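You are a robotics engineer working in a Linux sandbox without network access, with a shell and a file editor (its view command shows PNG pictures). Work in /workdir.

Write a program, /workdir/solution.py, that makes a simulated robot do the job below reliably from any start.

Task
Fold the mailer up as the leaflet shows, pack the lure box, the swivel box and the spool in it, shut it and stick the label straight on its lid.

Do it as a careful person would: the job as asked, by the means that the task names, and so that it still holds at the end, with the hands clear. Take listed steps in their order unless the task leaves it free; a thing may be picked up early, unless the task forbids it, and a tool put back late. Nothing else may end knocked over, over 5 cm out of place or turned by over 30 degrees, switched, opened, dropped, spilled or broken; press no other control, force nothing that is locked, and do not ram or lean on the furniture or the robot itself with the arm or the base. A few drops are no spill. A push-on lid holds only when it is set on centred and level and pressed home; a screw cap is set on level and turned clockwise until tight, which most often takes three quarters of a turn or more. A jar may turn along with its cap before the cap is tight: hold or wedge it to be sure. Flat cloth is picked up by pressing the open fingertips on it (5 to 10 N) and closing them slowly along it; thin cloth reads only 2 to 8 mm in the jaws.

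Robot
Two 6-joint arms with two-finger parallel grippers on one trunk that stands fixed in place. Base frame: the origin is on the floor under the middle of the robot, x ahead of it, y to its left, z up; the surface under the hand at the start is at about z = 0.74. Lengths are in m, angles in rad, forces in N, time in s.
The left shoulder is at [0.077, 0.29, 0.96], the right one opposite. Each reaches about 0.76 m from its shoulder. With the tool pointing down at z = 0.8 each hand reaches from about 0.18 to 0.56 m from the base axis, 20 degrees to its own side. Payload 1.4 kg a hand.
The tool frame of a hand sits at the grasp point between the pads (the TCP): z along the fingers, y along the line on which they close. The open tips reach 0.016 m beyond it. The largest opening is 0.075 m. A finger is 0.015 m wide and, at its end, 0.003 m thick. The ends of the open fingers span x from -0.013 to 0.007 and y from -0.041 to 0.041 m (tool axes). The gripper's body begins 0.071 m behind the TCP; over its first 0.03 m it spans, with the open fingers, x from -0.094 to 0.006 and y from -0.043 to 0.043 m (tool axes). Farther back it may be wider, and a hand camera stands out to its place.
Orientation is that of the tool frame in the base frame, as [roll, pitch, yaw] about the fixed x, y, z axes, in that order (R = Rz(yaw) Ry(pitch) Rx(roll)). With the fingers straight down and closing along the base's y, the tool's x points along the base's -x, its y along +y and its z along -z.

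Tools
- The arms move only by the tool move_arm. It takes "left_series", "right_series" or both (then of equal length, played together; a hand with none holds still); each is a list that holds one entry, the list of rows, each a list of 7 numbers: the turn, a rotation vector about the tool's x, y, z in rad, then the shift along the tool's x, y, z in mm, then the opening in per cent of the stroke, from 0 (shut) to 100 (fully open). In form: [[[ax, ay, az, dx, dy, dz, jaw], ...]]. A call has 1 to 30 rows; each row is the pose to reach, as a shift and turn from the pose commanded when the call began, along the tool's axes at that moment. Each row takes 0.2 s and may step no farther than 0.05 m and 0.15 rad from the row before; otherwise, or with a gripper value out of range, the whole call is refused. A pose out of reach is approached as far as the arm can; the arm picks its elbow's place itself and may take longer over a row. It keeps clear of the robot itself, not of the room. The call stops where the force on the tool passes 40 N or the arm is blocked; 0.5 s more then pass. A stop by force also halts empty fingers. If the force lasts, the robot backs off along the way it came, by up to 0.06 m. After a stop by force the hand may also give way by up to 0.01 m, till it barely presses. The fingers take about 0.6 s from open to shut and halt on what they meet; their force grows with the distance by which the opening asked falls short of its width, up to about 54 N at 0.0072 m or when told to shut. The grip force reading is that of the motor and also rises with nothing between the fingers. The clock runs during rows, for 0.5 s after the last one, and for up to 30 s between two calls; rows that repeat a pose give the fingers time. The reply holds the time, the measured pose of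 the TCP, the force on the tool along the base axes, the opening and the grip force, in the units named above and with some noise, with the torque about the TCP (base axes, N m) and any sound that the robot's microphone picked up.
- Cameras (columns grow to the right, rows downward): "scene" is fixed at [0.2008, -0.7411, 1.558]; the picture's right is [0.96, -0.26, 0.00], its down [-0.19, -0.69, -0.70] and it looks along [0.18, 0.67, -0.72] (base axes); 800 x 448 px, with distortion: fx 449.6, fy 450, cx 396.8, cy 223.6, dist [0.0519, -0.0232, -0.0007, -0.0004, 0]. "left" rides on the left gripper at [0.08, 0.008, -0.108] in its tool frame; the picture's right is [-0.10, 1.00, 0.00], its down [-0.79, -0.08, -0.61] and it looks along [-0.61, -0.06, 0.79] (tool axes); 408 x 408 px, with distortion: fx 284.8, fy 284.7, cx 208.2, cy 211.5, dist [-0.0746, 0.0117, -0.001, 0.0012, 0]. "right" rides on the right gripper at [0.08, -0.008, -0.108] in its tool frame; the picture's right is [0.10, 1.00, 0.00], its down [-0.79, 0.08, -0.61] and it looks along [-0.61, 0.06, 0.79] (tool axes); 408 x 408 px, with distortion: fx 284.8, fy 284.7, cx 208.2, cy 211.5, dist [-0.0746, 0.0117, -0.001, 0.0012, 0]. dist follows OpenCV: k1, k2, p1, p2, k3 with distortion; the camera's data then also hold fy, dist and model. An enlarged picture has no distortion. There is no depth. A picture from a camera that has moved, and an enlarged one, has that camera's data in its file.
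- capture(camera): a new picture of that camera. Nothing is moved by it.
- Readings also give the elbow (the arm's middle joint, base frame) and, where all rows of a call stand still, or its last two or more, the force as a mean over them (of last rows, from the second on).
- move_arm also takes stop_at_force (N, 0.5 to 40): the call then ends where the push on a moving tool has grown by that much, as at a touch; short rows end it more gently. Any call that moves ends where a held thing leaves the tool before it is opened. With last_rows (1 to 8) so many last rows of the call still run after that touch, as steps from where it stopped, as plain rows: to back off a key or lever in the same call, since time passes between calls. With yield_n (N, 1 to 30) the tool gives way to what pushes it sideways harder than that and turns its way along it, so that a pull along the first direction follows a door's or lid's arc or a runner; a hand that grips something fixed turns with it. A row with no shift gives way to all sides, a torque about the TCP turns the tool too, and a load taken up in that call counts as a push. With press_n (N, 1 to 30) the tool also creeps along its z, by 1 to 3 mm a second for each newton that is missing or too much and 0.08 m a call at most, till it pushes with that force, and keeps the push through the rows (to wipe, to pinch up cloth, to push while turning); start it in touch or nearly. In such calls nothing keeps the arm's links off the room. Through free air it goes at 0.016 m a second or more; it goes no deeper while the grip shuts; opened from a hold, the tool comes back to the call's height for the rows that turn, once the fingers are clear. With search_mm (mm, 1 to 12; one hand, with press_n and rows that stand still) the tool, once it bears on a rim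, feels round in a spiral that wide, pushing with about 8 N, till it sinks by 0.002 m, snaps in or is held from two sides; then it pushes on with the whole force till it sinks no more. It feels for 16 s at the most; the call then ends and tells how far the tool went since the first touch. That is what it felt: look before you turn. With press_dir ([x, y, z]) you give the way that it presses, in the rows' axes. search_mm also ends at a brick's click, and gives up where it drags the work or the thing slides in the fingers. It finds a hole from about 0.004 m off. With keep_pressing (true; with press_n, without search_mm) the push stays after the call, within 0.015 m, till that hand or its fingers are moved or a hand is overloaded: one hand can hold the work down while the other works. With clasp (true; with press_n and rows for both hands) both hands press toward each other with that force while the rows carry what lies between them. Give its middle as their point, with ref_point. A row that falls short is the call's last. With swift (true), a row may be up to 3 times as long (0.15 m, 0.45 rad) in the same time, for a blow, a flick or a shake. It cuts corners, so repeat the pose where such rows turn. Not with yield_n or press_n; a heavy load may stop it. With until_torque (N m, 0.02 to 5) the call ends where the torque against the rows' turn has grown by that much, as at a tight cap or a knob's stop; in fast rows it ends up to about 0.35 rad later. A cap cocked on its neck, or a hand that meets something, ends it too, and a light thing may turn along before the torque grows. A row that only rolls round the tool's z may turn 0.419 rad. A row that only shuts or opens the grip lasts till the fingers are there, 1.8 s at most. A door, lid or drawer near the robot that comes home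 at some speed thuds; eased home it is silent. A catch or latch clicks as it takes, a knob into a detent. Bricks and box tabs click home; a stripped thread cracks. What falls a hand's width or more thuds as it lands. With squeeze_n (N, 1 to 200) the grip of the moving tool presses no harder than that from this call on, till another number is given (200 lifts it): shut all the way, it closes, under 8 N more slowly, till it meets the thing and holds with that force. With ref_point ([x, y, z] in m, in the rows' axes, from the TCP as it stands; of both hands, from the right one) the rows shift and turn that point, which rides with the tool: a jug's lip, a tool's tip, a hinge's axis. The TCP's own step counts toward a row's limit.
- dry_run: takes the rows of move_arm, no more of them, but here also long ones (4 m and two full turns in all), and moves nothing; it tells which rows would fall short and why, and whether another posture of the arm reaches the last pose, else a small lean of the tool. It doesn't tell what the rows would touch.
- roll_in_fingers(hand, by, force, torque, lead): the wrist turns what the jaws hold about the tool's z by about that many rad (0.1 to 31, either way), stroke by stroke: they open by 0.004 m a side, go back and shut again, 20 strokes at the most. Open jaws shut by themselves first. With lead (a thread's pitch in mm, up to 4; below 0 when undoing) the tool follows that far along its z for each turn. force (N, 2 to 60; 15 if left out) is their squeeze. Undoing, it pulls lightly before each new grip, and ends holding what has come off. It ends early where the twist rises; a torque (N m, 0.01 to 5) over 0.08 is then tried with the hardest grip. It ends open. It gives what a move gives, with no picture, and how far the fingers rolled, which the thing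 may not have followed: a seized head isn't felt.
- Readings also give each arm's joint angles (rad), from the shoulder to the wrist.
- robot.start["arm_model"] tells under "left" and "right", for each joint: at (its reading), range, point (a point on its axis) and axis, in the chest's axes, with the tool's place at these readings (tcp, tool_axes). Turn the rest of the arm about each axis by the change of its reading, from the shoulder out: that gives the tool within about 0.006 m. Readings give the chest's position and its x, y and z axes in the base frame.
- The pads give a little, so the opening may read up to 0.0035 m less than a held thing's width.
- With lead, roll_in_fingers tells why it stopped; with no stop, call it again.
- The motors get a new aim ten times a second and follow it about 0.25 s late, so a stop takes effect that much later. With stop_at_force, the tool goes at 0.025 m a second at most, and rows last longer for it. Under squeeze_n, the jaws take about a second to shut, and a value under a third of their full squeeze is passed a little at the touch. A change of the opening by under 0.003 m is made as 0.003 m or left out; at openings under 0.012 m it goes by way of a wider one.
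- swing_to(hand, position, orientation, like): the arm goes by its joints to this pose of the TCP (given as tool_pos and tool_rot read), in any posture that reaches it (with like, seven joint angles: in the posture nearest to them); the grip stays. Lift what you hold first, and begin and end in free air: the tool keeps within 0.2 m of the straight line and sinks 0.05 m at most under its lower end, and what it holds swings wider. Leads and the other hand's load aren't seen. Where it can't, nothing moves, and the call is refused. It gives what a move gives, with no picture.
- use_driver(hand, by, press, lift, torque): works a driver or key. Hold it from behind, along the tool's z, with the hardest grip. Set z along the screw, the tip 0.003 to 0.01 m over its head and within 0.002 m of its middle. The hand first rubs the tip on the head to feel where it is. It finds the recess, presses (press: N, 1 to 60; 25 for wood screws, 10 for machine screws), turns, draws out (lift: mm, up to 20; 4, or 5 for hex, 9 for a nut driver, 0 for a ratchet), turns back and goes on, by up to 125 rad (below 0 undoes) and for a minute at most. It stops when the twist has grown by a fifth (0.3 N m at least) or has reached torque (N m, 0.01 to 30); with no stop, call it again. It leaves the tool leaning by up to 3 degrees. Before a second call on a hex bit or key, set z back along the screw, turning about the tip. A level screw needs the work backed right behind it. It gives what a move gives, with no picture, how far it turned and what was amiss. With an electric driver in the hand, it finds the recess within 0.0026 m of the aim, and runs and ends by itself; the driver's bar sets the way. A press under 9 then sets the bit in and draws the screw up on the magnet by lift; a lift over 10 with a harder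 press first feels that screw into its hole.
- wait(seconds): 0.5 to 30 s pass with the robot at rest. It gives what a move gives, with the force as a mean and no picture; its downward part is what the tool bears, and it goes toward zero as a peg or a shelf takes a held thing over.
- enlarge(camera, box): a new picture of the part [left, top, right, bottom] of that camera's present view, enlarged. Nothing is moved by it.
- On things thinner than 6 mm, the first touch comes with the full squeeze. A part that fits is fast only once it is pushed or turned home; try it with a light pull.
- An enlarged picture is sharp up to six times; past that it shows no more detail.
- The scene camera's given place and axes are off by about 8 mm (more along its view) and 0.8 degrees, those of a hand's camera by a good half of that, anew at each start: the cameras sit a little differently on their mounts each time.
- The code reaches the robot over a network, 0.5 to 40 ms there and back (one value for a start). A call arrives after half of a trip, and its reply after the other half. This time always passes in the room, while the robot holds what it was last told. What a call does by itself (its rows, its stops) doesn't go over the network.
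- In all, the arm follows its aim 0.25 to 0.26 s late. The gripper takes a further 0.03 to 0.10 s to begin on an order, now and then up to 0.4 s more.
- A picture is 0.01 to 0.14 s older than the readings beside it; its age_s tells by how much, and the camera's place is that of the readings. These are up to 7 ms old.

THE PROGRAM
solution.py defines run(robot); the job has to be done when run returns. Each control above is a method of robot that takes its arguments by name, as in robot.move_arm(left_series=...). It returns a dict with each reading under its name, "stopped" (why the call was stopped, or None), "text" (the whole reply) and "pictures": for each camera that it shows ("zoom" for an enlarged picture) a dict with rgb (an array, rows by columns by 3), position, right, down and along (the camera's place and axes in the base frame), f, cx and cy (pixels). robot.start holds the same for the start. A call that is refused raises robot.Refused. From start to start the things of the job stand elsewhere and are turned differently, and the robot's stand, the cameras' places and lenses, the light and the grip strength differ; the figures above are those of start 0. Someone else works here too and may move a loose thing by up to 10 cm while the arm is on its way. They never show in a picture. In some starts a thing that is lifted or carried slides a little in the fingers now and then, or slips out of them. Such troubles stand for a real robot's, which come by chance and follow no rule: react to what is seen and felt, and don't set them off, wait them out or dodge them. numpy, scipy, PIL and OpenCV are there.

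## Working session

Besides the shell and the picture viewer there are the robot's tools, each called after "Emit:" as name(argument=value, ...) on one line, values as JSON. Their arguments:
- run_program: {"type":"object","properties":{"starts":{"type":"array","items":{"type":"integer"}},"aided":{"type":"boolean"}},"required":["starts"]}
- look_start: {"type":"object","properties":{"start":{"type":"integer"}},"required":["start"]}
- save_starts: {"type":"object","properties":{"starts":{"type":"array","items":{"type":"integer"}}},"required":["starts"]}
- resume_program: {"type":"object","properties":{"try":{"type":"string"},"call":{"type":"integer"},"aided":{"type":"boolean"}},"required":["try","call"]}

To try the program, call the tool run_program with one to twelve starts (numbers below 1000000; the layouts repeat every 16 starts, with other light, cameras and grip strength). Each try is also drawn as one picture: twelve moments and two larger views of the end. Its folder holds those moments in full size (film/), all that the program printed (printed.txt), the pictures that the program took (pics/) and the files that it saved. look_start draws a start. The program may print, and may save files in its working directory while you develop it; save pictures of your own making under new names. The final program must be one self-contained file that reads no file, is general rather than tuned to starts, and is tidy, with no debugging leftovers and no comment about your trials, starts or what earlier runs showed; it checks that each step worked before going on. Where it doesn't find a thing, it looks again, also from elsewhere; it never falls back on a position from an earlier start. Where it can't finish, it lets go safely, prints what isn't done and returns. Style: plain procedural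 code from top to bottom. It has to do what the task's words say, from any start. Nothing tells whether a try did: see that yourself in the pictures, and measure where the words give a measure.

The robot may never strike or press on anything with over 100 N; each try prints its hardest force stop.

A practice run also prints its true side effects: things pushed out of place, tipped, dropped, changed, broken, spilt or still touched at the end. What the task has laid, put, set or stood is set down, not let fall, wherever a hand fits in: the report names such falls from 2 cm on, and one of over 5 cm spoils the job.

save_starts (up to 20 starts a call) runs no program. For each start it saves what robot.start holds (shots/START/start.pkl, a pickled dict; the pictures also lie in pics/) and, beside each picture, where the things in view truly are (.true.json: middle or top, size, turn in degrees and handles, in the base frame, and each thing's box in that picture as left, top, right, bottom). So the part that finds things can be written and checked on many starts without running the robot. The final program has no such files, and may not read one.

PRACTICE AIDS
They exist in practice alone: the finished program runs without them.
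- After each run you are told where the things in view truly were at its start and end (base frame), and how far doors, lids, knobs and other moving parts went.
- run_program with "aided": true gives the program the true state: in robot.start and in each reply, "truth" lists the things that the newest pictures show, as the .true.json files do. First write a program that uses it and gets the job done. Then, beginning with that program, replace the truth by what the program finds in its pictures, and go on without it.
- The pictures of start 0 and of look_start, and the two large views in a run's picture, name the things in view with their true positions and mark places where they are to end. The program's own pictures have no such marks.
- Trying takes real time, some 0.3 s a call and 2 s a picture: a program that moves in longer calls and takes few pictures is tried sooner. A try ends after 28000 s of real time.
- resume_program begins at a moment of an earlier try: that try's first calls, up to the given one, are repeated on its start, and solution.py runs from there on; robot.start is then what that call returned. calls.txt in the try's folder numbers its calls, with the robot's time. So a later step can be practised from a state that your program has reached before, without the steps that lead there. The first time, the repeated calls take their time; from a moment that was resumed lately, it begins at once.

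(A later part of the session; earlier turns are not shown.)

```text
257 s; == slid 78 139 | FAILED fold a move was cut short ['fold_up:1528', 'tip_up_front:1356', 'hold:915', 'go:893', 'need:889']

start 3: the program ran to its end; ended at 214 s after 124 calls; force stops 1, the hardest at 40 N; side effects: none; picture: runs/072_start3/film.png
truly, at the start (base frame, m): mailer middle [0.52, -0.037, 0.741], turned 140.0 degrees; lure box middle [0.631, 0.274, 0.748], turned -120.0 degrees; mailer inside top [0.518, -0.04, 0.743], turned 140.0 degrees; swivel box middle [0.541, 0.171, 0.748], turned -83.0 degrees; spool middle [0.429, 0.295, 0.748], turned 16.0 degrees; label middle [0.536, -0.369, 0.815], turned -104.0 degrees; mailer right lid wing middle [0.331, -0.092, 0.741], turned to 0.0 degrees (shut 90.0, open 0.0); mailer right inner wall middle [0.361, 0.098, 0.741], turned to 0.0 degrees (shut 90.0, open 0.0); mailer right back ear middle [0.382, -0.028, 0.741], turned to 0.0 degrees (shut 90.0, open 0.0); mailer lid middle [0.412, -0.164, 0.741], turned to -0.0 degrees (shut 90.0, open 0.0); mailer tuck flap middle [0.361, -0.224, 0.741], turned to -0.0 degrees (shut 90.0, open 0.0); mailer right wall top middle [0.391, 0.073, 0.741], turned to 0.0 degrees (shut 90.0, open 0.0); mailer back wall middle [0.466, -0.101, 0.741], turned to -0.0 degrees (shut 90.0, open 0.0); mailer right outer wall middle [0.421, 0.047, 0.741], turned to -0.0 degrees (shut 90.0, open 0.0); mailer right front ear middle [0.489, 0.097, 0.741], turned to -0.0 degrees (shut 90.0, open 0.0); mailer left lid wing middle [0.496, -0.233, 0.741], turned to 0.0 degrees (shut 90.0, open 0.0)
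truly, at the end (base frame, m): mailer middle [0.414, 0.066, 0.742], turned -102.0 degrees; lure box middle [0.563, 0.484, 0.748], turned -165.0 degrees; mailer inside top [0.418, 0.066, 0.743], turned -102.0 degrees; swivel box middle [0.542, 0.384, 0.748], turned 10.0 degrees; spool middle [0.408, 0.385, 0.748], turned 50.0 degrees; label middle [0.536, -0.369, 0.815], turned -104.0 degrees; mailer back wall middle [0.496, 0.049, 0.742], turned to -0.0 degrees (shut 90.0, open 0.0); mailer right back ear middle [0.471, -0.059, 0.742], turned to 0.9 degrees (shut 90.0, open 0.0); mailer right lid wing middle [0.552, -0.074, 0.742], turned to 0.2 degrees (shut 90.0, open 0.0); mailer lid middle [0.577, 0.031, 0.742], turned to 0.1 degrees (shut 90.0, open 0.0); mailer right outer wall middle [0.386, -0.061, 0.742], turned to 0.0 degrees (shut 90.0, open 0.0); mailer right wall top middle [0.378, -0.1, 0.742], turned to 0.0 degrees (shut 90.0, open 0.0); mailer tuck flap middle [0.653, 0.014, 0.742], turned to 0.0 degrees (shut 90.0, open 0.0); mailer left back ear middle [0.518, 0.157, 0.742], turned to 0.5 degrees (shut 90.0, open 0.0); mailer left lid wing middle [0.598, 0.137, 0.742], turned to 0.1 degrees (shut 90.0, open 0.0); mailer right inner wall middle [0.37, -0.138, 0.742], turned to 0.0 degrees (shut 90.0, open 0.0)
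truly, parts that move: mailer right lid wing turns from 90 (shut) to 0 (open) degrees: 0 at the start, 0 to 0.2 on the way, 0.2 at the end; mailer right inner wall turns from 90 (shut) to 0 (open) degrees: 0 at the start, 0 to 0 on the way, 0 at the end; mailer right back ear turns from 90 (shut) to 0 (open) degrees: 0 at the start, 0 to 0.9 on the way, 0.9 at the end; mailer lid turns from 90 (shut) to 0 (open) degrees: -0 at the start, -0 to 0.1 on the way, 0.1 at the end; mailer tuck flap turns from 90 (shut) to 0 (open) degrees: -0 at the start, -0 to -0 on the way, 0 at the end; mailer right wall top turns from 90 (shut) to 0 (open) degrees: 0 at the start, 0 to 0 on the way, 0 at the end; mailer back wall turns from 90 (shut) to 0 (open) degrees: -0 at the start, -0 to -0 on the way, -0 at the end; mailer right outer wall turns from 90 (shut) to 0 (open) degrees: -0 at the start, -0 to -0 on the way, 0 at the end
383 s; == slid 115 207 | FAILED fold a move was cut short ['fold_up:1528', 'tip_up_front:1356', 'hold:914', 'go:893', 'need:889']

start 5: the program ran to its end; ended at 397 s after 212 calls; force stops 0; side effects: tackle mailer front is still touched; picture: runs/072_start5/film.png
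truly, at the start (base frame, m): mailer middle [0.428, -0.165, 0.741], turned -49.0 degrees; lure box middle [0.413, 0.134, 0.748], turned -22.0 degrees; mailer inside top [0.431, -0.162, 0.743], turned -49.0 degrees; swivel box middle [0.597, 0.122, 0.748], turned 15.0 degrees; spool middle [0.527, 0.292, 0.748], turned 44.0 degrees; label middle [0.396, -0.54, 0.815], turned -66.0 degrees; mailer left inner wall middle [0.293, -0.006, 0.741], turned to 0.0 degrees (shut 90.0, open 0.0); mailer left wall top middle [0.318, -0.036, 0.741], turned to 0.0 degrees (shut 90.0, open 0.0); mailer front wall middle [0.365, -0.219, 0.741], turned to -0.0 degrees (shut 90.0, open 0.0); mailer left back ear middle [0.419, -0.027, 0.741], turned to 0.0 degrees (shut 90.0, open 0.0); mailer left outer wall middle [0.344, -0.066, 0.741], turned to -0.0 degrees (shut 90.0, open 0.0); mailer left lid wing middle [0.483, 0.024, 0.741], turned to 0.0 degrees (shut 90.0, open 0.0); mailer right front ear middle [0.438, -0.303, 0.741], turned to -0.0 degrees (shut 90.0, open 0.0); mailer left front ear middle [0.294, -0.134, 0.741], turned to -0.0 degrees (shut 90.0, open 0.0); mailer right outer wall middle [0.513, -0.264, 0.741], turned to -0.0 degrees (shut 90.0, open 0.0); mailer right wall top middle [0.539, -0.294, 0.741], turned to 0.0 degrees (shut 90.0, open 0.0)
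truly, at the end (base frame, m): mailer middle [0.464, -0.062, 0.741], turned -100.0 degrees; lure box middle [0.304, 0.222, 0.748], turned -45.0 degrees; swivel box middle [0.414, 0.273, 0.748], turned -5.0 degrees; spool middle [0.527, 0.292, 0.748], turned 44.0 degrees; label middle [0.396, -0.54, 0.815], turned -66.0 degrees; mailer left wall top middle [0.479, 0.027, 0.816], turned to 69.5 degrees (shut 90.0, open 0.0); mailer right front ear middle [0.422, -0.146, 0.777], turned to 90.1 degrees (shut 90.0, open 0.0); mailer front wall middle [0.416, -0.054, 0.778], turned to 88.9 degrees (shut 90.0, open 0.0); mailer left front ear middle [0.452, 0.031, 0.777], turned to 89.4 degrees (shut 90.0, open 0.0); mailer left inner wall middle [0.478, 0.023, 0.781], turned to 109.3 degrees (shut 90.0, open 0.0); mailer left outer wall middle [0.48, 0.03, 0.778], turned to 89.9 degrees (shut 90.0, open 0.0); mailer right outer wall middle [0.442, -0.19, 0.742], turned to 0.6 degrees (shut 90.0, open 0.0); mailer left back ear middle [0.548, 0.015, 0.775], turned to 89.3 degrees (shut 90.0, open 0.0); mailer right back ear middle [0.517, -0.171, 0.774], turned to 65.7 degrees (shut 90.0, open 0.0); mailer right wall top middle [0.435, -0.23, 0.742], turned to 0.0 degrees (shut 90.0, open 0.0); mailer back wall middle [0.543, -0.076, 0.757], turned to 25.2 degrees (shut 90.0, open 0.0)
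truly, parts that move: mailer left inner wall turns from 90 (shut) to 0 (open) degrees: 0 at the start, 0 to 111.1 on the way, 109.3 at the end; mailer left wall top turns from 90 (shut) to 0 (open) degrees: 0 at the start, 0 to 92.1 on the way, 69.5 at the end; mailer front wall turns from 90 (shut) to 0 (open) degrees: -0 at the start, -0.6 to 89.5 on the way, 88.9 at the end; mailer left back ear turns from 90 (shut) to 0 (open) degrees: 0 at the start, -0.5 to 126.4 on the way, 89.3 at the end; mailer left outer wall turns from 90 (shut) to 0 (open) degrees: -0 at the start, -0 to 90 on the way, 89.9 at the end; mailer left lid wing turns from 90 (shut) to 0 (open) degrees: 0 at the start, 0 to 0.1 on the way, 0.1 at the end; mailer right front ear turns from 90 (shut) to 0 (open) degrees: -0 at the start, -0 to 166.3 on the way, 90.1 at the end; mailer left front ear turns from 90 (shut) to 0 (open) degrees: -0 at the start, -0 to 166.3 on the way, 89.4 at the end
799 s; == E2 190 363 | FAILED fold a side wall did not click home ['fold_up:1544', 'fold_side:1524', 'need:889']

start 6: the program ran to its end; ended at 167 s after 101 calls; force stops 0; side effects: tackle mailer back is still touched; picture: runs/072_start6/film.png
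truly, at the start (base frame, m): mailer middle [0.448, -0.029, 0.741], turned -126.0 degrees; lure box middle [0.419, 0.305, 0.748], turned 179.0 degrees; mailer inside top [0.451, -0.032, 0.743], turned -126.0 degrees; swivel box middle [0.423, 0.408, 0.748], turned 74.0 degrees; spool middle [0.461, 0.221, 0.748], turned 60.0 degrees; label middle [0.357, -0.345, 0.815], turned -123.0 degrees; mailer right front ear middle [0.316, -0.071, 0.741], turned to -0.0 degrees (shut 90.0, open 0.0); mailer right outer wall middle [0.371, -0.135, 0.741], turned to -0.0 degrees (shut 90.0, open 0.0); mailer right wall top middle [0.348, -0.167, 0.741], turned to 0.0 degrees (shut 90.0, open 0.0); mailer right inner wall middle [0.325, -0.199, 0.741], turned to 0.0 degrees (shut 90.0, open 0.0); mailer front wall middle [0.38, 0.02, 0.741], turned to -0.0 degrees (shut 90.0, open 0.0); mailer right back ear middle [0.449, -0.168, 0.741], turned to 0.0 degrees (shut 90.0, open 0.0); mailer back wall middle [0.516, -0.079, 0.741], turned to -0.0 degrees (shut 90.0, open 0.0); mailer left front ear middle [0.446, 0.109, 0.741], turned to -0.0 degrees (shut 90.0, open 0.0); mailer right lid wing middle [0.518, -0.214, 0.741], turned to 0.0 degrees (shut 90.0, open 0.0); mailer left outer wall middle [0.524, 0.076, 0.741], turned to -0.0 degrees (shut 90.0, open 0.0)
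truly, at the end (base frame, m): mailer middle [0.469, 0.067, 0.742], turned -94.0 degrees; lure box middle [0.355, 0.487, 0.748], turned -149.0 degrees; mailer inside top [0.473, 0.067, 0.743], turned -94.0 degrees; swivel box middle [0.423, 0.408, 0.748], turned 74.0 degrees; spool middle [0.536, 0.414, 0.748], turned 4.0 degrees; label middle [0.357, -0.345, 0.815], turned -123.0 degrees; mailer back wall middle [0.553, 0.061, 0.741], turned to -0.0 degrees (shut 90.0, open 0.0); mailer right back ear middle [0.544, -0.049, 0.742], turned to 0.4 degrees (shut 90.0, open 0.0); mailer right lid wing middle [0.626, -0.053, 0.742], turned to 0.1 degrees (shut 90.0, open 0.0); mailer lid middle [0.635, 0.055, 0.742], turned to 0.4 degrees (shut 90.0, open 0.0); mailer right outer wall middle [0.46, -0.063, 0.742], turned to 0.0 degrees (shut 90.0, open 0.0); mailer right wall top middle [0.457, -0.102, 0.742], turned to 0.0 degrees (shut 90.0, open 0.0); mailer tuck flap middle [0.714, 0.05, 0.742], turned to 0.0 degrees (shut 90.0, open 0.0); mailer left back ear middle [0.559, 0.172, 0.742], turned to 0.1 degrees (shut 90.0, open 0.0); mailer left lid wing middle [0.641, 0.164, 0.742], turned to 0.0 degrees (shut 90.0, open 0.0); mailer right inner wall middle [0.455, -0.141, 0.742], turned to 0.0 degrees (shut 90.0, open 0.0)
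truly, parts that move: mailer right front ear turns from 90 (shut) to 0 (open) degrees: -0 at the start, -0 to -0 on the way, 0 at the end; mailer right outer wall turns from 90 (shut) to 0 (open) degrees: -0 at the start, -0 to -0 on the way, 0 at the end; mailer right wall top turns from 90 (shut) to 0 (open) degrees: 0 at the start, 0 to 0 on the way, 0 at the end; mailer right inner wall turns from 90 (shut) to 0 (open) degrees: 0 at the start, 0 to 0 on the way, 0 at the end; mailer front wall turns from 90 (shut) to 0 (open) degrees: -0 at the start, -0 to -0 on the way, 0 at the end; mailer right back ear turns from 90 (shut) to 0 (open) degrees: 0 at the start, 0 to 0.4 on the way, 0.4 at the end; mailer back wall turns from 90 (shut) to 0 (open) degrees: -0 at the start, -0 to -0 on the way, -0 at the end; mailer left front ear turns from 90 (shut) to 0 (open) degrees: -0 at the start, -0 to 1.4 on the way, 1.4 at the end
305 s; == slid 91 158 | FAILED fold a move was cut short ['fold_up:1528', 'tip_up_front:1356', 'hold:915', 'go:893', 'need:889']

start 7: the program ran to its end; ended at 753 s after 389 calls; force stops 0; side effects: none; picture: runs/072_start7/film.png
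truly, at the start (base frame, m): mailer middle [0.538, -0.045, 0.741], turned 93.0 degrees; lure box middle [0.337, 0.262, 0.748], turned 108.0 degrees; mailer inside top [0.534, -0.045, 0.743], turned 93.0 degrees; swivel box middle [0.433, 0.248, 0.748], turned -110.0 degrees; spool middle [0.616, 0.317, 0.748], turned 53.0 degrees; label middle [0.435, -0.435, 0.815], turned -57.0 degrees; mailer right lid wing middle [0.368, 0.055, 0.741], turned to 0.0 degrees (shut 90.0, open 0.0); label feeder middle [0.477, -0.408, 0.777], turned -57.0 degrees; mailer right back ear middle [0.45, 0.062, 0.741], turned to 0.0 degrees (shut 90.0, open 0.0); mailer tuck flap middle [0.293, -0.057, 0.741], turned to -0.0 degrees (shut 90.0, open 0.0); mailer lid middle [0.371, -0.053, 0.741], turned to -0.0 degrees (shut 90.0, open 0.0); mailer right inner wall middle [0.528, 0.164, 0.741], turned to 0.0 degrees (shut 90.0, open 0.0); mailer right wall top middle [0.53, 0.125, 0.741], turned to 0.0 degrees (shut 90.0, open 0.0); mailer right outer wall middle [0.531, 0.085, 0.741], turned to -0.0 degrees (shut 90.0, open 0.0); mailer back wall middle [0.453, -0.049, 0.741], turned to -0.0 degrees (shut 90.0, open 0.0); mailer left lid wing middle [0.378, -0.161, 0.741], turned to 0.0 degrees (shut 90.0, open 0.0)
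truly, at the end (base frame, m): mailer middle [0.42, -0.049, 0.741], turned -71.0 degrees; lure box middle [0.433, -0.036, 0.768], turned 113.0 degrees; swivel box middle [0.412, -0.014, 0.751], turned -162.0 degrees; spool middle [0.435, -0.07, 0.751], turned 2.0 degrees; label middle [0.435, -0.435, 0.815], turned -57.0 degrees; mailer left lid wing middle [0.407, 0.033, 0.855], turned to 91.1 degrees (shut 90.0, open 0.0); mailer right lid wing middle [0.464, -0.126, 0.855], turned to 78.9 degrees (shut 90.0, open 0.0); label feeder middle [0.477, -0.408, 0.777], turned -57.0 degrees; mailer right wall top middle [0.45, -0.134, 0.814], turned to 94.8 degrees (shut 90.0, open 0.0); mailer right front ear middle [0.425, -0.143, 0.776], turned to 89.4 degrees (shut 90.0, open 0.0); mailer right outer wall middle [0.451, -0.137, 0.778], turned to 89.6 degrees (shut 90.0, open 0.0); mailer tuck flap middle [0.423, -0.048, 0.91], turned to 74.3 degrees (shut 90.0, open 0.0); mailer right inner wall middle [0.449, -0.13, 0.778], turned to 84.6 degrees (shut 90.0, open 0.0); mailer left wall top middle [0.39, 0.036, 0.815], turned to 82.4 degrees (shut 90.0, open 0.0); mailer lid middle [0.459, -0.035, 0.86], turned to 6.1 degrees (shut 90.0, open 0.0); mailer left outer wall middle [0.389, 0.039, 0.778], turned to 89.7 degrees (shut 90.0, open 0.0)
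truly, parts that move: mailer right lid wing turns from 90 (shut) to 0 (open) degrees: 0 at the start, 0 to 164.3 on the way, 78.9 at the end; mailer right back ear turns from 90 (shut) to 0 (open) degrees: 0 at the start, -1.6 to 124.1 on the way, 89.4 at the end; mailer tuck flap turns from 90 (shut) to 0 (open) degrees: -0 at the start, -1.6 to 147.3 on the way, 74.3 at the end; mailer lid turns from 90 (shut) to 0 (open) degrees: -0 at the start, -2.8 to 19.2 on the way, 6.1 at the end; mailer right inner wall turns from 90 (shut) to 0 (open) degrees: 0 at the start, -0.1 to 109.5 on the way, 84.6 at the end; mailer right wall top turns from 90 (shut) to 0 (open) degrees: 0 at the start, 0 to 95.1 on the way, 94.8 at the end; mailer right outer wall turns from 90 (shut) to 0 (open) degrees: -0 at the start, -0 to 90.2 on the way, 89.6 at the end; mailer back wall turns from 90 (shut) to 0 (open) degrees: -0 at the start, -0 to 91.1 on the way, 90.8 at the end
1502 s; == T 370 730 | FAILED shut the mailer does not look as it should ['shut_lid:1763', 'look:1010']

start 8: the program ran to its end; ended at 431 s after 232 calls; force stops 0; side effects: tackle mailer front is still touched; picture: runs/072_start8/film.png
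truly, at the start (base frame, m): mailer middle [0.434, -0.073, 0.741], turned -96.0 degrees; lure box middle [0.389, 0.353, 0.748], turned 65.0 degrees; mailer inside top [0.438, -0.073, 0.743], turned -96.0 degrees; swivel box middle [0.439, 0.245, 0.748], turned -84.0 degrees; spool middle [0.568, 0.205, 0.748], turned 86.0 degrees; label middle [0.548, -0.396, 0.815], turned -98.0 degrees; mailer right front ear middle [0.34, -0.174, 0.741], turned to -0.0 degrees (shut 90.0, open 0.0); mailer front wall middle [0.351, -0.064, 0.741], turned to -0.0 degrees (shut 90.0, open 0.0); mailer left front ear middle [0.365, 0.046, 0.741], turned to -0.0 degrees (shut 90.0, open 0.0); mailer right outer wall middle [0.42, -0.202, 0.741], turned to -0.0 degrees (shut 90.0, open 0.0); mailer left inner wall middle [0.457, 0.135, 0.741], turned to 0.0 degrees (shut 90.0, open 0.0); mailer left wall top middle [0.453, 0.096, 0.741], turned to 0.0 degrees (shut 90.0, open 0.0); mailer right wall top middle [0.416, -0.242, 0.741], turned to 0.0 degrees (shut 90.0, open 0.0); mailer left outer wall middle [0.449, 0.057, 0.741], turned to -0.0 degrees (shut 90.0, open 0.0); mailer right inner wall middle [0.412, -0.28, 0.741], turned to 0.0 degrees (shut 90.0, open 0.0); mailer right back ear middle [0.504, -0.192, 0.741], turned to 0.0 degrees (shut 90.0, open 0.0)
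truly, at the end (base frame, m): mailer middle [0.425, 0.02, 0.741], turned -91.0 degrees; swivel box middle [0.528, 0.367, 0.748], turned 8.0 degrees; label middle [0.548, -0.396, 0.815], turned -98.0 degrees; mailer right wall top middle [0.423, -0.07, 0.816], turned to 73.8 degrees (shut 90.0, open 0.0); mailer front wall middle [0.377, 0.021, 0.778], turned to 89.0 degrees (shut 90.0, open 0.0); mailer left inner wall middle [0.427, 0.106, 0.78], turned to 96.1 degrees (shut 90.0, open 0.0); mailer left wall top middle [0.427, 0.11, 0.815], turned to 83.3 degrees (shut 90.0, open 0.0); mailer left outer wall middle [0.427, 0.113, 0.778], turned to 89.6 degrees (shut 90.0, open 0.0); mailer right front ear middle [0.396, -0.07, 0.777], turned to 89.4 degrees (shut 90.0, open 0.0); mailer right inner wall middle [0.423, -0.067, 0.781], turned to 105.4 degrees (shut 90.0, open 0.0); mailer right outer wall middle [0.423, -0.074, 0.778], turned to 89.8 degrees (shut 90.0, open 0.0); mailer left back ear middle [0.496, 0.108, 0.776], turned to 89.1 degrees (shut 90.0, open 0.0); mailer right back ear middle [0.492, -0.072, 0.776], turned to 89.3 degrees (shut 90.0, open 0.0); mailer back wall middle [0.505, 0.018, 0.758], turned to 27.0 degrees (shut 90.0, open 0.0); mailer right lid wing middle [0.575, -0.092, 0.795], turned to 0.4 degrees (shut 90.0, open 0.0); mailer left lid wing middle [0.579, 0.125, 0.795], turned to 0.1 degrees (shut 90.0, open 0.0)
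truly, parts that move: mailer right front ear turns from 90 (shut) to 0 (open) degrees: -0 at the start, -0 to 166.6 on the way, 89.4 at the end; mailer front wall turns from 90 (shut) to 0 (open) degrees: -0 at the start, -0.7 to 89.7 on the way, 89 at the end; mailer left front ear turns from 90 (shut) to 0 (open) degrees: -0 at the start, -0 to 166.5 on the way, 89.4 at the end; mailer right outer wall turns from 90 (shut) to 0 (open) degrees: -0 at the start, -0 to 90 on the way, 89.8 at the end; mailer left inner wall turns from 90 (shut) to 0 (open) degrees: 0 at the start, 0 to 110.9 on the way, 96.1 at the end; mailer left wall top turns from 90 (shut) to 0 (open) degrees: 0 at the start, 0 to 89.2 on the way, 83.3 at the end; mailer right wall top turns from 90 (shut) to 0 (open) degrees: 0 at the start, -0.1 to 92.4 on the way, 73.8 at the end; mailer left outer wall turns from 90 (shut) to 0 (open) degrees: -0 at the start, -0 to 90 on the way, 89.6 at the end
904 s; == H2 210 397 | FAILED fold a side wall did not click home ['fold_up:1550', 'fold_side:1524', 'need:889']

start 10: the program ran to its end; ended at 344 s after 185 calls; force stops 0; side effects: tackle mailer front is still touched; tackle mailer left side is still touched; tackle mailer left inner is still touched; picture: runs/072_start10/film.png
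truly, at the start (base frame, m): mailer middle [0.45, -0.128, 0.741], turned -91.0 degrees; lure box middle [0.391, 0.199, 0.748], turned -32.0 degrees; mailer inside top [0.454, -0.128, 0.743], turned -91.0 degrees; swivel box middle [0.563, 0.126, 0.748], turned -105.0 degrees; spool middle [0.643, 0.268, 0.748], turned 64.0 degrees; label middle [0.347, -0.492, 0.815], turned -93.0 degrees; mailer right front ear middle [0.366, -0.237, 0.741], turned to -0.0 degrees (shut 90.0, open 0.0); mailer front wall middle [0.367, -0.126, 0.741], turned to -0.0 degrees (shut 90.0, open 0.0); mailer right outer wall middle [0.448, -0.258, 0.741], turned to -0.0 degrees (shut 90.0, open 0.0); mailer right wall top middle [0.447, -0.298, 0.741], turned to 0.0 degrees (shut 90.0, open 0.0); mailer right inner wall middle [0.446, -0.336, 0.741], turned to 0.0 degrees (shut 90.0, open 0.0); mailer left front ear middle [0.37, -0.015, 0.741], turned to -0.0 degrees (shut 90.0, open 0.0); mailer right back ear middle [0.531, -0.24, 0.741], turned to 0.0 degrees (shut 90.0, open 0.0); mailer back wall middle [0.535, -0.129, 0.741], turned to -0.0 degrees (shut 90.0, open 0.0); mailer left outer wall middle [0.453, 0.002, 0.741], turned to -0.0 degrees (shut 90.0, open 0.0); mailer left inner wall middle [0.454, 0.081, 0.741], turned to 0.0 degrees (shut 90.0, open 0.0)
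truly, at the end (base frame, m): mailer middle [0.475, -0.059, 0.741], turned -101.0 degrees; lure box middle [0.375, 0.252, 0.748], turned -10.0 degrees; mailer inside top [0.479, -0.06, 0.743], turned -101.0 degrees; swivel box middle [0.53, 0.286, 0.748], turned 178.0 degrees; spool middle [0.643, 0.268, 0.748], turned 64.0 degrees; label middle [0.347, -0.492, 0.815], turned -93.0 degrees; mailer left inner wall middle [0.492, 0.027, 0.781], turned to 111.4 degrees (shut 90.0, open 0.0); mailer left outer wall middle [0.493, 0.033, 0.778], turned to 90.0 degrees (shut 90.0, open 0.0); mailer left front ear middle [0.465, 0.035, 0.777], turned to 89.5 degrees (shut 90.0, open 0.0); mailer left wall top middle [0.492, 0.029, 0.816], turned to 68.7 degrees (shut 90.0, open 0.0); mailer right front ear middle [0.431, -0.142, 0.777], turned to 90.2 degrees (shut 90.0, open 0.0); mailer front wall middle [0.428, -0.05, 0.778], turned to 88.6 degrees (shut 90.0, open 0.0); mailer left back ear middle [0.561, 0.016, 0.776], turned to 89.5 degrees (shut 90.0, open 0.0); mailer right outer wall middle [0.451, -0.187, 0.742], turned to 0.6 degrees (shut 90.0, open 0.0); mailer right back ear middle [0.526, -0.169, 0.774], turned to 65.3 degrees (shut 90.0, open 0.0); mailer back wall middle [0.554, -0.074, 0.758], turned to 25.9 degrees (shut 90.0, open 0.0)
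truly, parts that move: mailer right front ear turns from 90 (shut) to 0 (open) degrees: -0 at the start, -0 to 166.6 on the way, 90.2 at the end; mailer front wall turns from 90 (shut) to 0 (open) degrees: -0 at the start, -0 to 89.7 on the way, 88.6 at the end; mailer right outer wall turns from 90 (shut) to 0 (open) degrees: -0 at the start, -0 to 6.2 on the way, 0.6 at the end; mailer right wall top turns from 90 (shut) to 0 (open) degrees: 0 at the start, 0 to 0 on the way, -0 at the end; mailer right inner wall turns from 90 (shut) to 0 (open) degrees: 0 at the start, 0 to 0 on the way, -0 at the end; mailer left front ear turns from 90 (shut) to 0 (open) degrees: -0 at the start, -0 to 165.7 on the way, 89.5 at the end; mailer right back ear turns from 90 (shut) to 0 (open) degrees: 0 at the start, -1.1 to 129.3 on the way, 65.3 at the end; mailer back wall turns from 90 (shut) to 0 (open) degrees: -0 at the start, -0 to 76 on the way, 25.9 at the end
725 s; == E2 160 307 | FAILED fold a move was cut short ['fold_up:1544', 'fold_side:1522', 'roll_side:1476', 'follow:897', 'need:889']

start 12: the program ran to its end; ended at 186 s after 110 calls; force stops 0; side effects: tackle mailer back is still touched; picture: runs/072_start12/film.png
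truly, at the start (base frame, m): mailer middle [0.422, -0.01, 0.741], turned -121.0 degrees; lure box middle [0.414, 0.343, 0.748], turned 18.0 degrees; mailer inside top [0.426, -0.012, 0.743], turned -121.0 degrees; swivel box middle [0.518, 0.367, 0.748], turned -161.0 degrees; spool middle [0.338, 0.221, 0.748], turned 131.0 degrees; label middle [0.492, -0.314, 0.815], turned -64.0 degrees; mailer right front ear middle [0.294, -0.061, 0.741], turned to -0.0 degrees (shut 90.0, open 0.0); mailer right outer wall middle [0.354, -0.121, 0.741], turned to -0.0 degrees (shut 90.0, open 0.0); mailer right wall top middle [0.334, -0.155, 0.741], turned to 0.0 degrees (shut 90.0, open 0.0); mailer right inner wall middle [0.313, -0.188, 0.741], turned to 0.0 degrees (shut 90.0, open 0.0); mailer front wall middle [0.351, 0.034, 0.741], turned to -0.0 degrees (shut 90.0, open 0.0); mailer right back ear middle [0.435, -0.147, 0.741], turned to 0.0 degrees (shut 90.0, open 0.0); mailer back wall middle [0.494, -0.054, 0.741], turned to -0.0 degrees (shut 90.0, open 0.0); mailer left front ear middle [0.41, 0.128, 0.741], turned to -0.0 degrees (shut 90.0, open 0.0); mailer right lid wing middle [0.506, -0.188, 0.741], turned to 0.0 degrees (shut 90.0, open 0.0); mailer lid middle [0.564, -0.096, 0.741], turned to -0.0 degrees (shut 90.0, open 0.0)
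truly, at the end (base frame, m): mailer middle [0.455, 0.08, 0.742], turned -97.0 degrees; lure box middle [0.461, 0.506, 0.748], turned 27.0 degrees; mailer inside top [0.459, 0.079, 0.743], turned -97.0 degrees; swivel box middle [0.551, 0.43, 0.748], turned -165.0 degrees; spool middle [0.352, 0.426, 0.748], turned 101.0 degrees; label middle [0.492, -0.314, 0.815], turned -64.0 degrees; mailer back wall middle [0.539, 0.069, 0.741], turned to -0.0 degrees (shut 90.0, open 0.0); mailer right back ear middle [0.523, -0.041, 0.742], turned to 0.5 degrees (shut 90.0, open 0.0); mailer lid middle [0.62, 0.059, 0.742], turned to 0.4 degrees (shut 90.0, open 0.0); mailer right lid wing middle [0.605, -0.049, 0.742], turned to 0.1 degrees (shut 90.0, open 0.0); mailer right outer wall middle [0.439, -0.049, 0.742], turned to 0.0 degrees (shut 90.0, open 0.0); mailer right wall top middle [0.434, -0.089, 0.742], turned to 0.0 degrees (shut 90.0, open 0.0); mailer tuck flap middle [0.698, 0.049, 0.742], turned to 0.0 degrees (shut 90.0, open 0.0); mailer left back ear middle [0.551, 0.179, 0.742], turned to 0.1 degrees (shut 90.0, open 0.0); mailer left lid wing middle [0.632, 0.166, 0.742], turned to 0.0 degrees (shut 90.0, open 0.0); mailer right inner wall middle [0.429, -0.127, 0.742], turned to 0.0 degrees (shut 90.0, open 0.0)
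truly, parts that move: mailer right front ear turns from 90 (shut) to 0 (open) degrees: -0 at the start, -0 to -0 on the way, 0 at the end; mailer right outer wall turns from 90 (shut) to 0 (open) degrees: -0 at the start, -0 to -0 on the way, 0 at the end; mailer right wall top turns from 90 (shut) to 0 (open) degrees: 0 at the start, 0 to 0 on the way, 0 at the end; mailer right inner wall turns from 90 (shut) to 0 (open) degrees: 0 at the start, 0 to 0 on the way, 0 at the end; mailer front wall turns from 90 (shut) to 0 (open) degrees: -0 at the start, -0 to -0 on the way, 0 at the end; mailer right back ear turns from 90 (shut) to 0 (open) degrees: 0 at the start, 0 to 0.5 on the way, 0.5 at the end; mailer back wall turns from 90 (shut) to 0 (open) degrees: -0 at the start, -0 to -0 on the way, -0 at the end; mailer left front ear turns from 90 (shut) to 0 (open) degrees: -0 at the start, -0 to 1.7 on the way, 1.3 at the end
320 s; == slid 100 177 | FAILED fold a move was cut short ['fold_up:1528', 'tip_up_front:1356', 'hold:915', 'go:893', 'need:889']

start 13: the program ran to its end; ended at 643 s after 326 calls; force stops 1, the hardest at 40 N; side effects: tackle mailer front is still touched; picture: runs/072_start13/film.png
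truly, at the start (base frame, m): mailer middle [0.461, 0.057, 0.741], turned -154.0 degrees; lure box middle [0.36, 0.432, 0.748], turned -47.0 degrees; mailer inside top [0.462, 0.054, 0.743], turned -154.0 degrees; swivel box middle [0.325, 0.223, 0.748], turned -114.0 degrees; spool middle [0.622, 0.305, 0.748], turned -128.0 degrees; label middle [0.33, -0.387, 0.815], turned -100.0 degrees; mailer right inner wall middle [0.273, -0.034, 0.741], turned to 0.0 degrees (shut 90.0, open 0.0); mailer right wall top middle [0.308, -0.017, 0.741], turned to 0.0 degrees (shut 90.0, open 0.0); mailer right outer wall middle [0.344, 0.0, 0.741], turned to -0.0 degrees (shut 90.0, open 0.0); mailer right back ear middle [0.397, -0.065, 0.741], turned to 0.0 degrees (shut 90.0, open 0.0); mailer right front ear middle [0.325, 0.083, 0.741], turned to -0.0 degrees (shut 90.0, open 0.0); mailer right lid wing middle [0.435, -0.138, 0.741], turned to 0.0 degrees (shut 90.0, open 0.0); mailer front wall middle [0.424, 0.133, 0.741], turned to -0.0 degrees (shut 90.0, open 0.0); mailer back wall middle [0.497, -0.018, 0.741], turned to -0.0 degrees (shut 90.0, open 0.0); mailer left front ear middle [0.524, 0.18, 0.741], turned to -0.0 degrees (shut 90.0, open 0.0); mailer lid middle [0.533, -0.092, 0.741], turned to -0.0 degrees (shut 90.0, open 0.0)
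truly, at the end (base frame, m): mailer middle [0.451, 0.038, 0.742], turned -91.0 degrees; lure box middle [0.478, 0.032, 0.768], turned -91.0 degrees; mailer inside top [0.455, 0.038, 0.743], turned -91.0 degrees; swivel box middle [0.458, 0.067, 0.751], turned 177.0 degrees; spool middle [0.458, 0.007, 0.752], turned -151.0 degrees; label middle [0.33, -0.387, 0.815], turned -100.0 degrees; mailer front wall middle [0.403, 0.039, 0.778], turned to 89.9 degrees (shut 90.0, open 0.0); mailer right front ear middle [0.422, -0.052, 0.776], turned to 89.4 degrees (shut 90.0, open 0.0); mailer right wall top middle [0.449, -0.052, 0.815], turned to 81.4 degrees (shut 90.0, open 0.0); mailer right inner wall middle [0.449, -0.048, 0.78], turned to 98.0 degrees (shut 90.0, open 0.0); mailer right outer wall middle [0.449, -0.055, 0.778], turned to 89.7 degrees (shut 90.0, open 0.0); mailer right lid wing middle [0.468, -0.049, 0.857], turned to 78.8 degrees (shut 90.0, open 0.0); mailer back wall middle [0.498, 0.037, 0.778], turned to 89.7 degrees (shut 90.0, open 0.0); mailer lid middle [0.495, 0.037, 0.86], turned to 4.4 degrees (shut 90.0, open 0.0); mailer left front ear middle [0.425, 0.129, 0.776], turned to 89.4 degrees (shut 90.0, open 0.0); mailer left inner wall middle [0.452, 0.124, 0.78], turned to 97.1 degrees (shut 90.0, open 0.0)
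truly, parts that move: mailer right inner wall turns from 90 (shut) to 0 (open) degrees: 0 at the start, 0 to 109.9 on the way, 98 at the end; mailer right wall top turns from 90 (shut) to 0 (open) degrees: 0 at the start, -0.1 to 91 on the way, 81.4 at the end; mailer right outer wall turns from 90 (shut) to 0 (open) degrees: -0 at the start, -0 to 90 on the way, 89.7 at the end; mailer right back ear turns from 90 (shut) to 0 (open) degrees: 0 at the start, 0 to 129.1 on the way, 89.4 at the end; mailer right front ear turns from 90 (shut) to 0 (open) degrees: -0 at the start, -0 to 166.9 on the way, 89.4 at the end; mailer right lid wing turns from 90 (shut) to 0 (open) degrees: 0 at the start, 0 to 163.6 on the way, 78.8 at the end; mailer front wall turns from 90 (shut) to 0 (open) degrees: -0 at the start, -0 to 91.1 on the way, 89.9 at the end; mailer back wall turns from 90 (shut) to 0 (open) degrees: -0 at the start, -0 to 89.7 on the way, 89.7 at the end
1420 s; == pack 265 528 | FAILED wings a wing does not stay folded ['fold_wings:1730']

start 14: the program ran to its end; ended at 609 s after 321 calls; force stops 0; side effects: none; picture: runs/072_start14/film.png
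truly, at the start (base frame, m): mailer middle [0.412, -0.145, 0.741], turned -86.0 degrees; lure box middle [0.366, 0.184, 0.748], turned 83.0 degrees; mailer inside top [0.416, -0.144, 0.743], turned -86.0 degrees; swivel box middle [0.439, 0.241, 0.748], turned -79.0 degrees; spool middle [0.565, 0.107, 0.748], turned 86.0 degrees; label middle [0.408, -0.506, 0.815], turned -80.0 degrees; mailer right front ear middle [0.338, -0.261, 0.741], turned to -0.0 degrees (shut 90.0, open 0.0); mailer right outer wall middle [0.421, -0.274, 0.741], turned to -0.0 degrees (shut 90.0, open 0.0); mailer right wall top middle [0.424, -0.314, 0.741], turned to 0.0 degrees (shut 90.0, open 0.0); mailer left front ear middle [0.322, -0.04, 0.741], turned to -0.0 degrees (shut 90.0, open 0.0); mailer front wall middle [0.329, -0.151, 0.741], turned to -0.0 degrees (shut 90.0, open 0.0); mailer right inner wall middle [0.427, -0.353, 0.741], turned to 0.0 degrees (shut 90.0, open 0.0); mailer left inner wall middle [0.397, 0.063, 0.741], turned to 0.0 degrees (shut 90.0, open 0.0); mailer left wall top middle [0.4, 0.025, 0.741], turned to 0.0 degrees (shut 90.0, open 0.0); mailer right back ear middle [0.502, -0.249, 0.741], turned to 0.0 degrees (shut 90.0, open 0.0); mailer left outer wall middle [0.403, -0.015, 0.741], turned to -0.0 degrees (shut 90.0, open 0.0)
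truly, at the end (base frame, m): mailer middle [0.481, -0.077, 0.741], turned -97.0 degrees; lure box middle [0.366, 0.184, 0.748], turned 83.0 degrees; mailer inside top [0.485, -0.077, 0.743], turned -97.0 degrees; swivel box middle [0.496, -0.043, 0.751], turned -6.0 degrees; spool middle [0.485, -0.102, 0.751], turned -31.0 degrees; label middle [0.408, -0.506, 0.815], turned -80.0 degrees; mailer right lid wing middle [0.504, -0.187, 0.858], turned to 20.9 degrees (shut 90.0, open 0.0); mailer right wall top middle [0.47, -0.166, 0.815], turned to 81.7 degrees (shut 90.0, open 0.0); label feeder middle [0.457, -0.498, 0.777], turned -80.0 degrees; mailer right outer wall middle [0.47, -0.17, 0.778], turned to 89.7 degrees (shut 90.0, open 0.0); mailer right front ear middle [0.444, -0.163, 0.776], turned to 89.4 degrees (shut 90.0, open 0.0); mailer right inner wall middle [0.47, -0.163, 0.78], turned to 97.7 degrees (shut 90.0, open 0.0); mailer left wall top middle [0.492, 0.013, 0.815], turned to 83.0 degrees (shut 90.0, open 0.0); mailer left outer wall middle [0.492, 0.016, 0.778], turned to 89.7 degrees (shut 90.0, open 0.0); mailer left lid wing middle [0.539, 0.025, 0.859], turned to 0.0 degrees (shut 90.0, open 0.0); mailer left inner wall middle [0.492, 0.009, 0.78], turned to 96.4 degrees (shut 90.0, open 0.0)
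truly, parts that move: mailer right front ear turns from 90 (shut) to 0 (open) degrees: -0 at the start, -0 to 165.7 on the way, 89.4 at the end; mailer right outer wall turns from 90 (shut) to 0 (open) degrees: -0 at the start, -0 to 90 on the way, 89.7 at the end; mailer right wall top turns from 90 (shut) to 0 (open) degrees: 0 at the start, 0 to 92 on the way, 81.7 at the end; mailer left front ear turns from 90 (shut) to 0 (open) degrees: -0 at the start, -0 to 168.3 on the way, 89.4 at the end; mailer front wall turns from 90 (shut) to 0 (open) degrees: -0 at the start, -0.1 to 91 on the way, 90 at the end; mailer right inner wall turns from 90 (shut) to 0 (open) degrees: 0 at the start, 0 to 110.8 on the way, 97.7 at the end; mailer left inner wall turns from 90 (shut) to 0 (open) degrees: 0 at the start, 0 to 111.4 on the way, 96.4 at the end; mailer left wall top turns from 90 (shut) to 0 (open) degrees: 0 at the start, 0 to 92.1 on the way, 83 at the end
1166 s; == fold 258 494 | FAILED pack the lure box could not be packed ['packing:1967', 'pack:1614']
```

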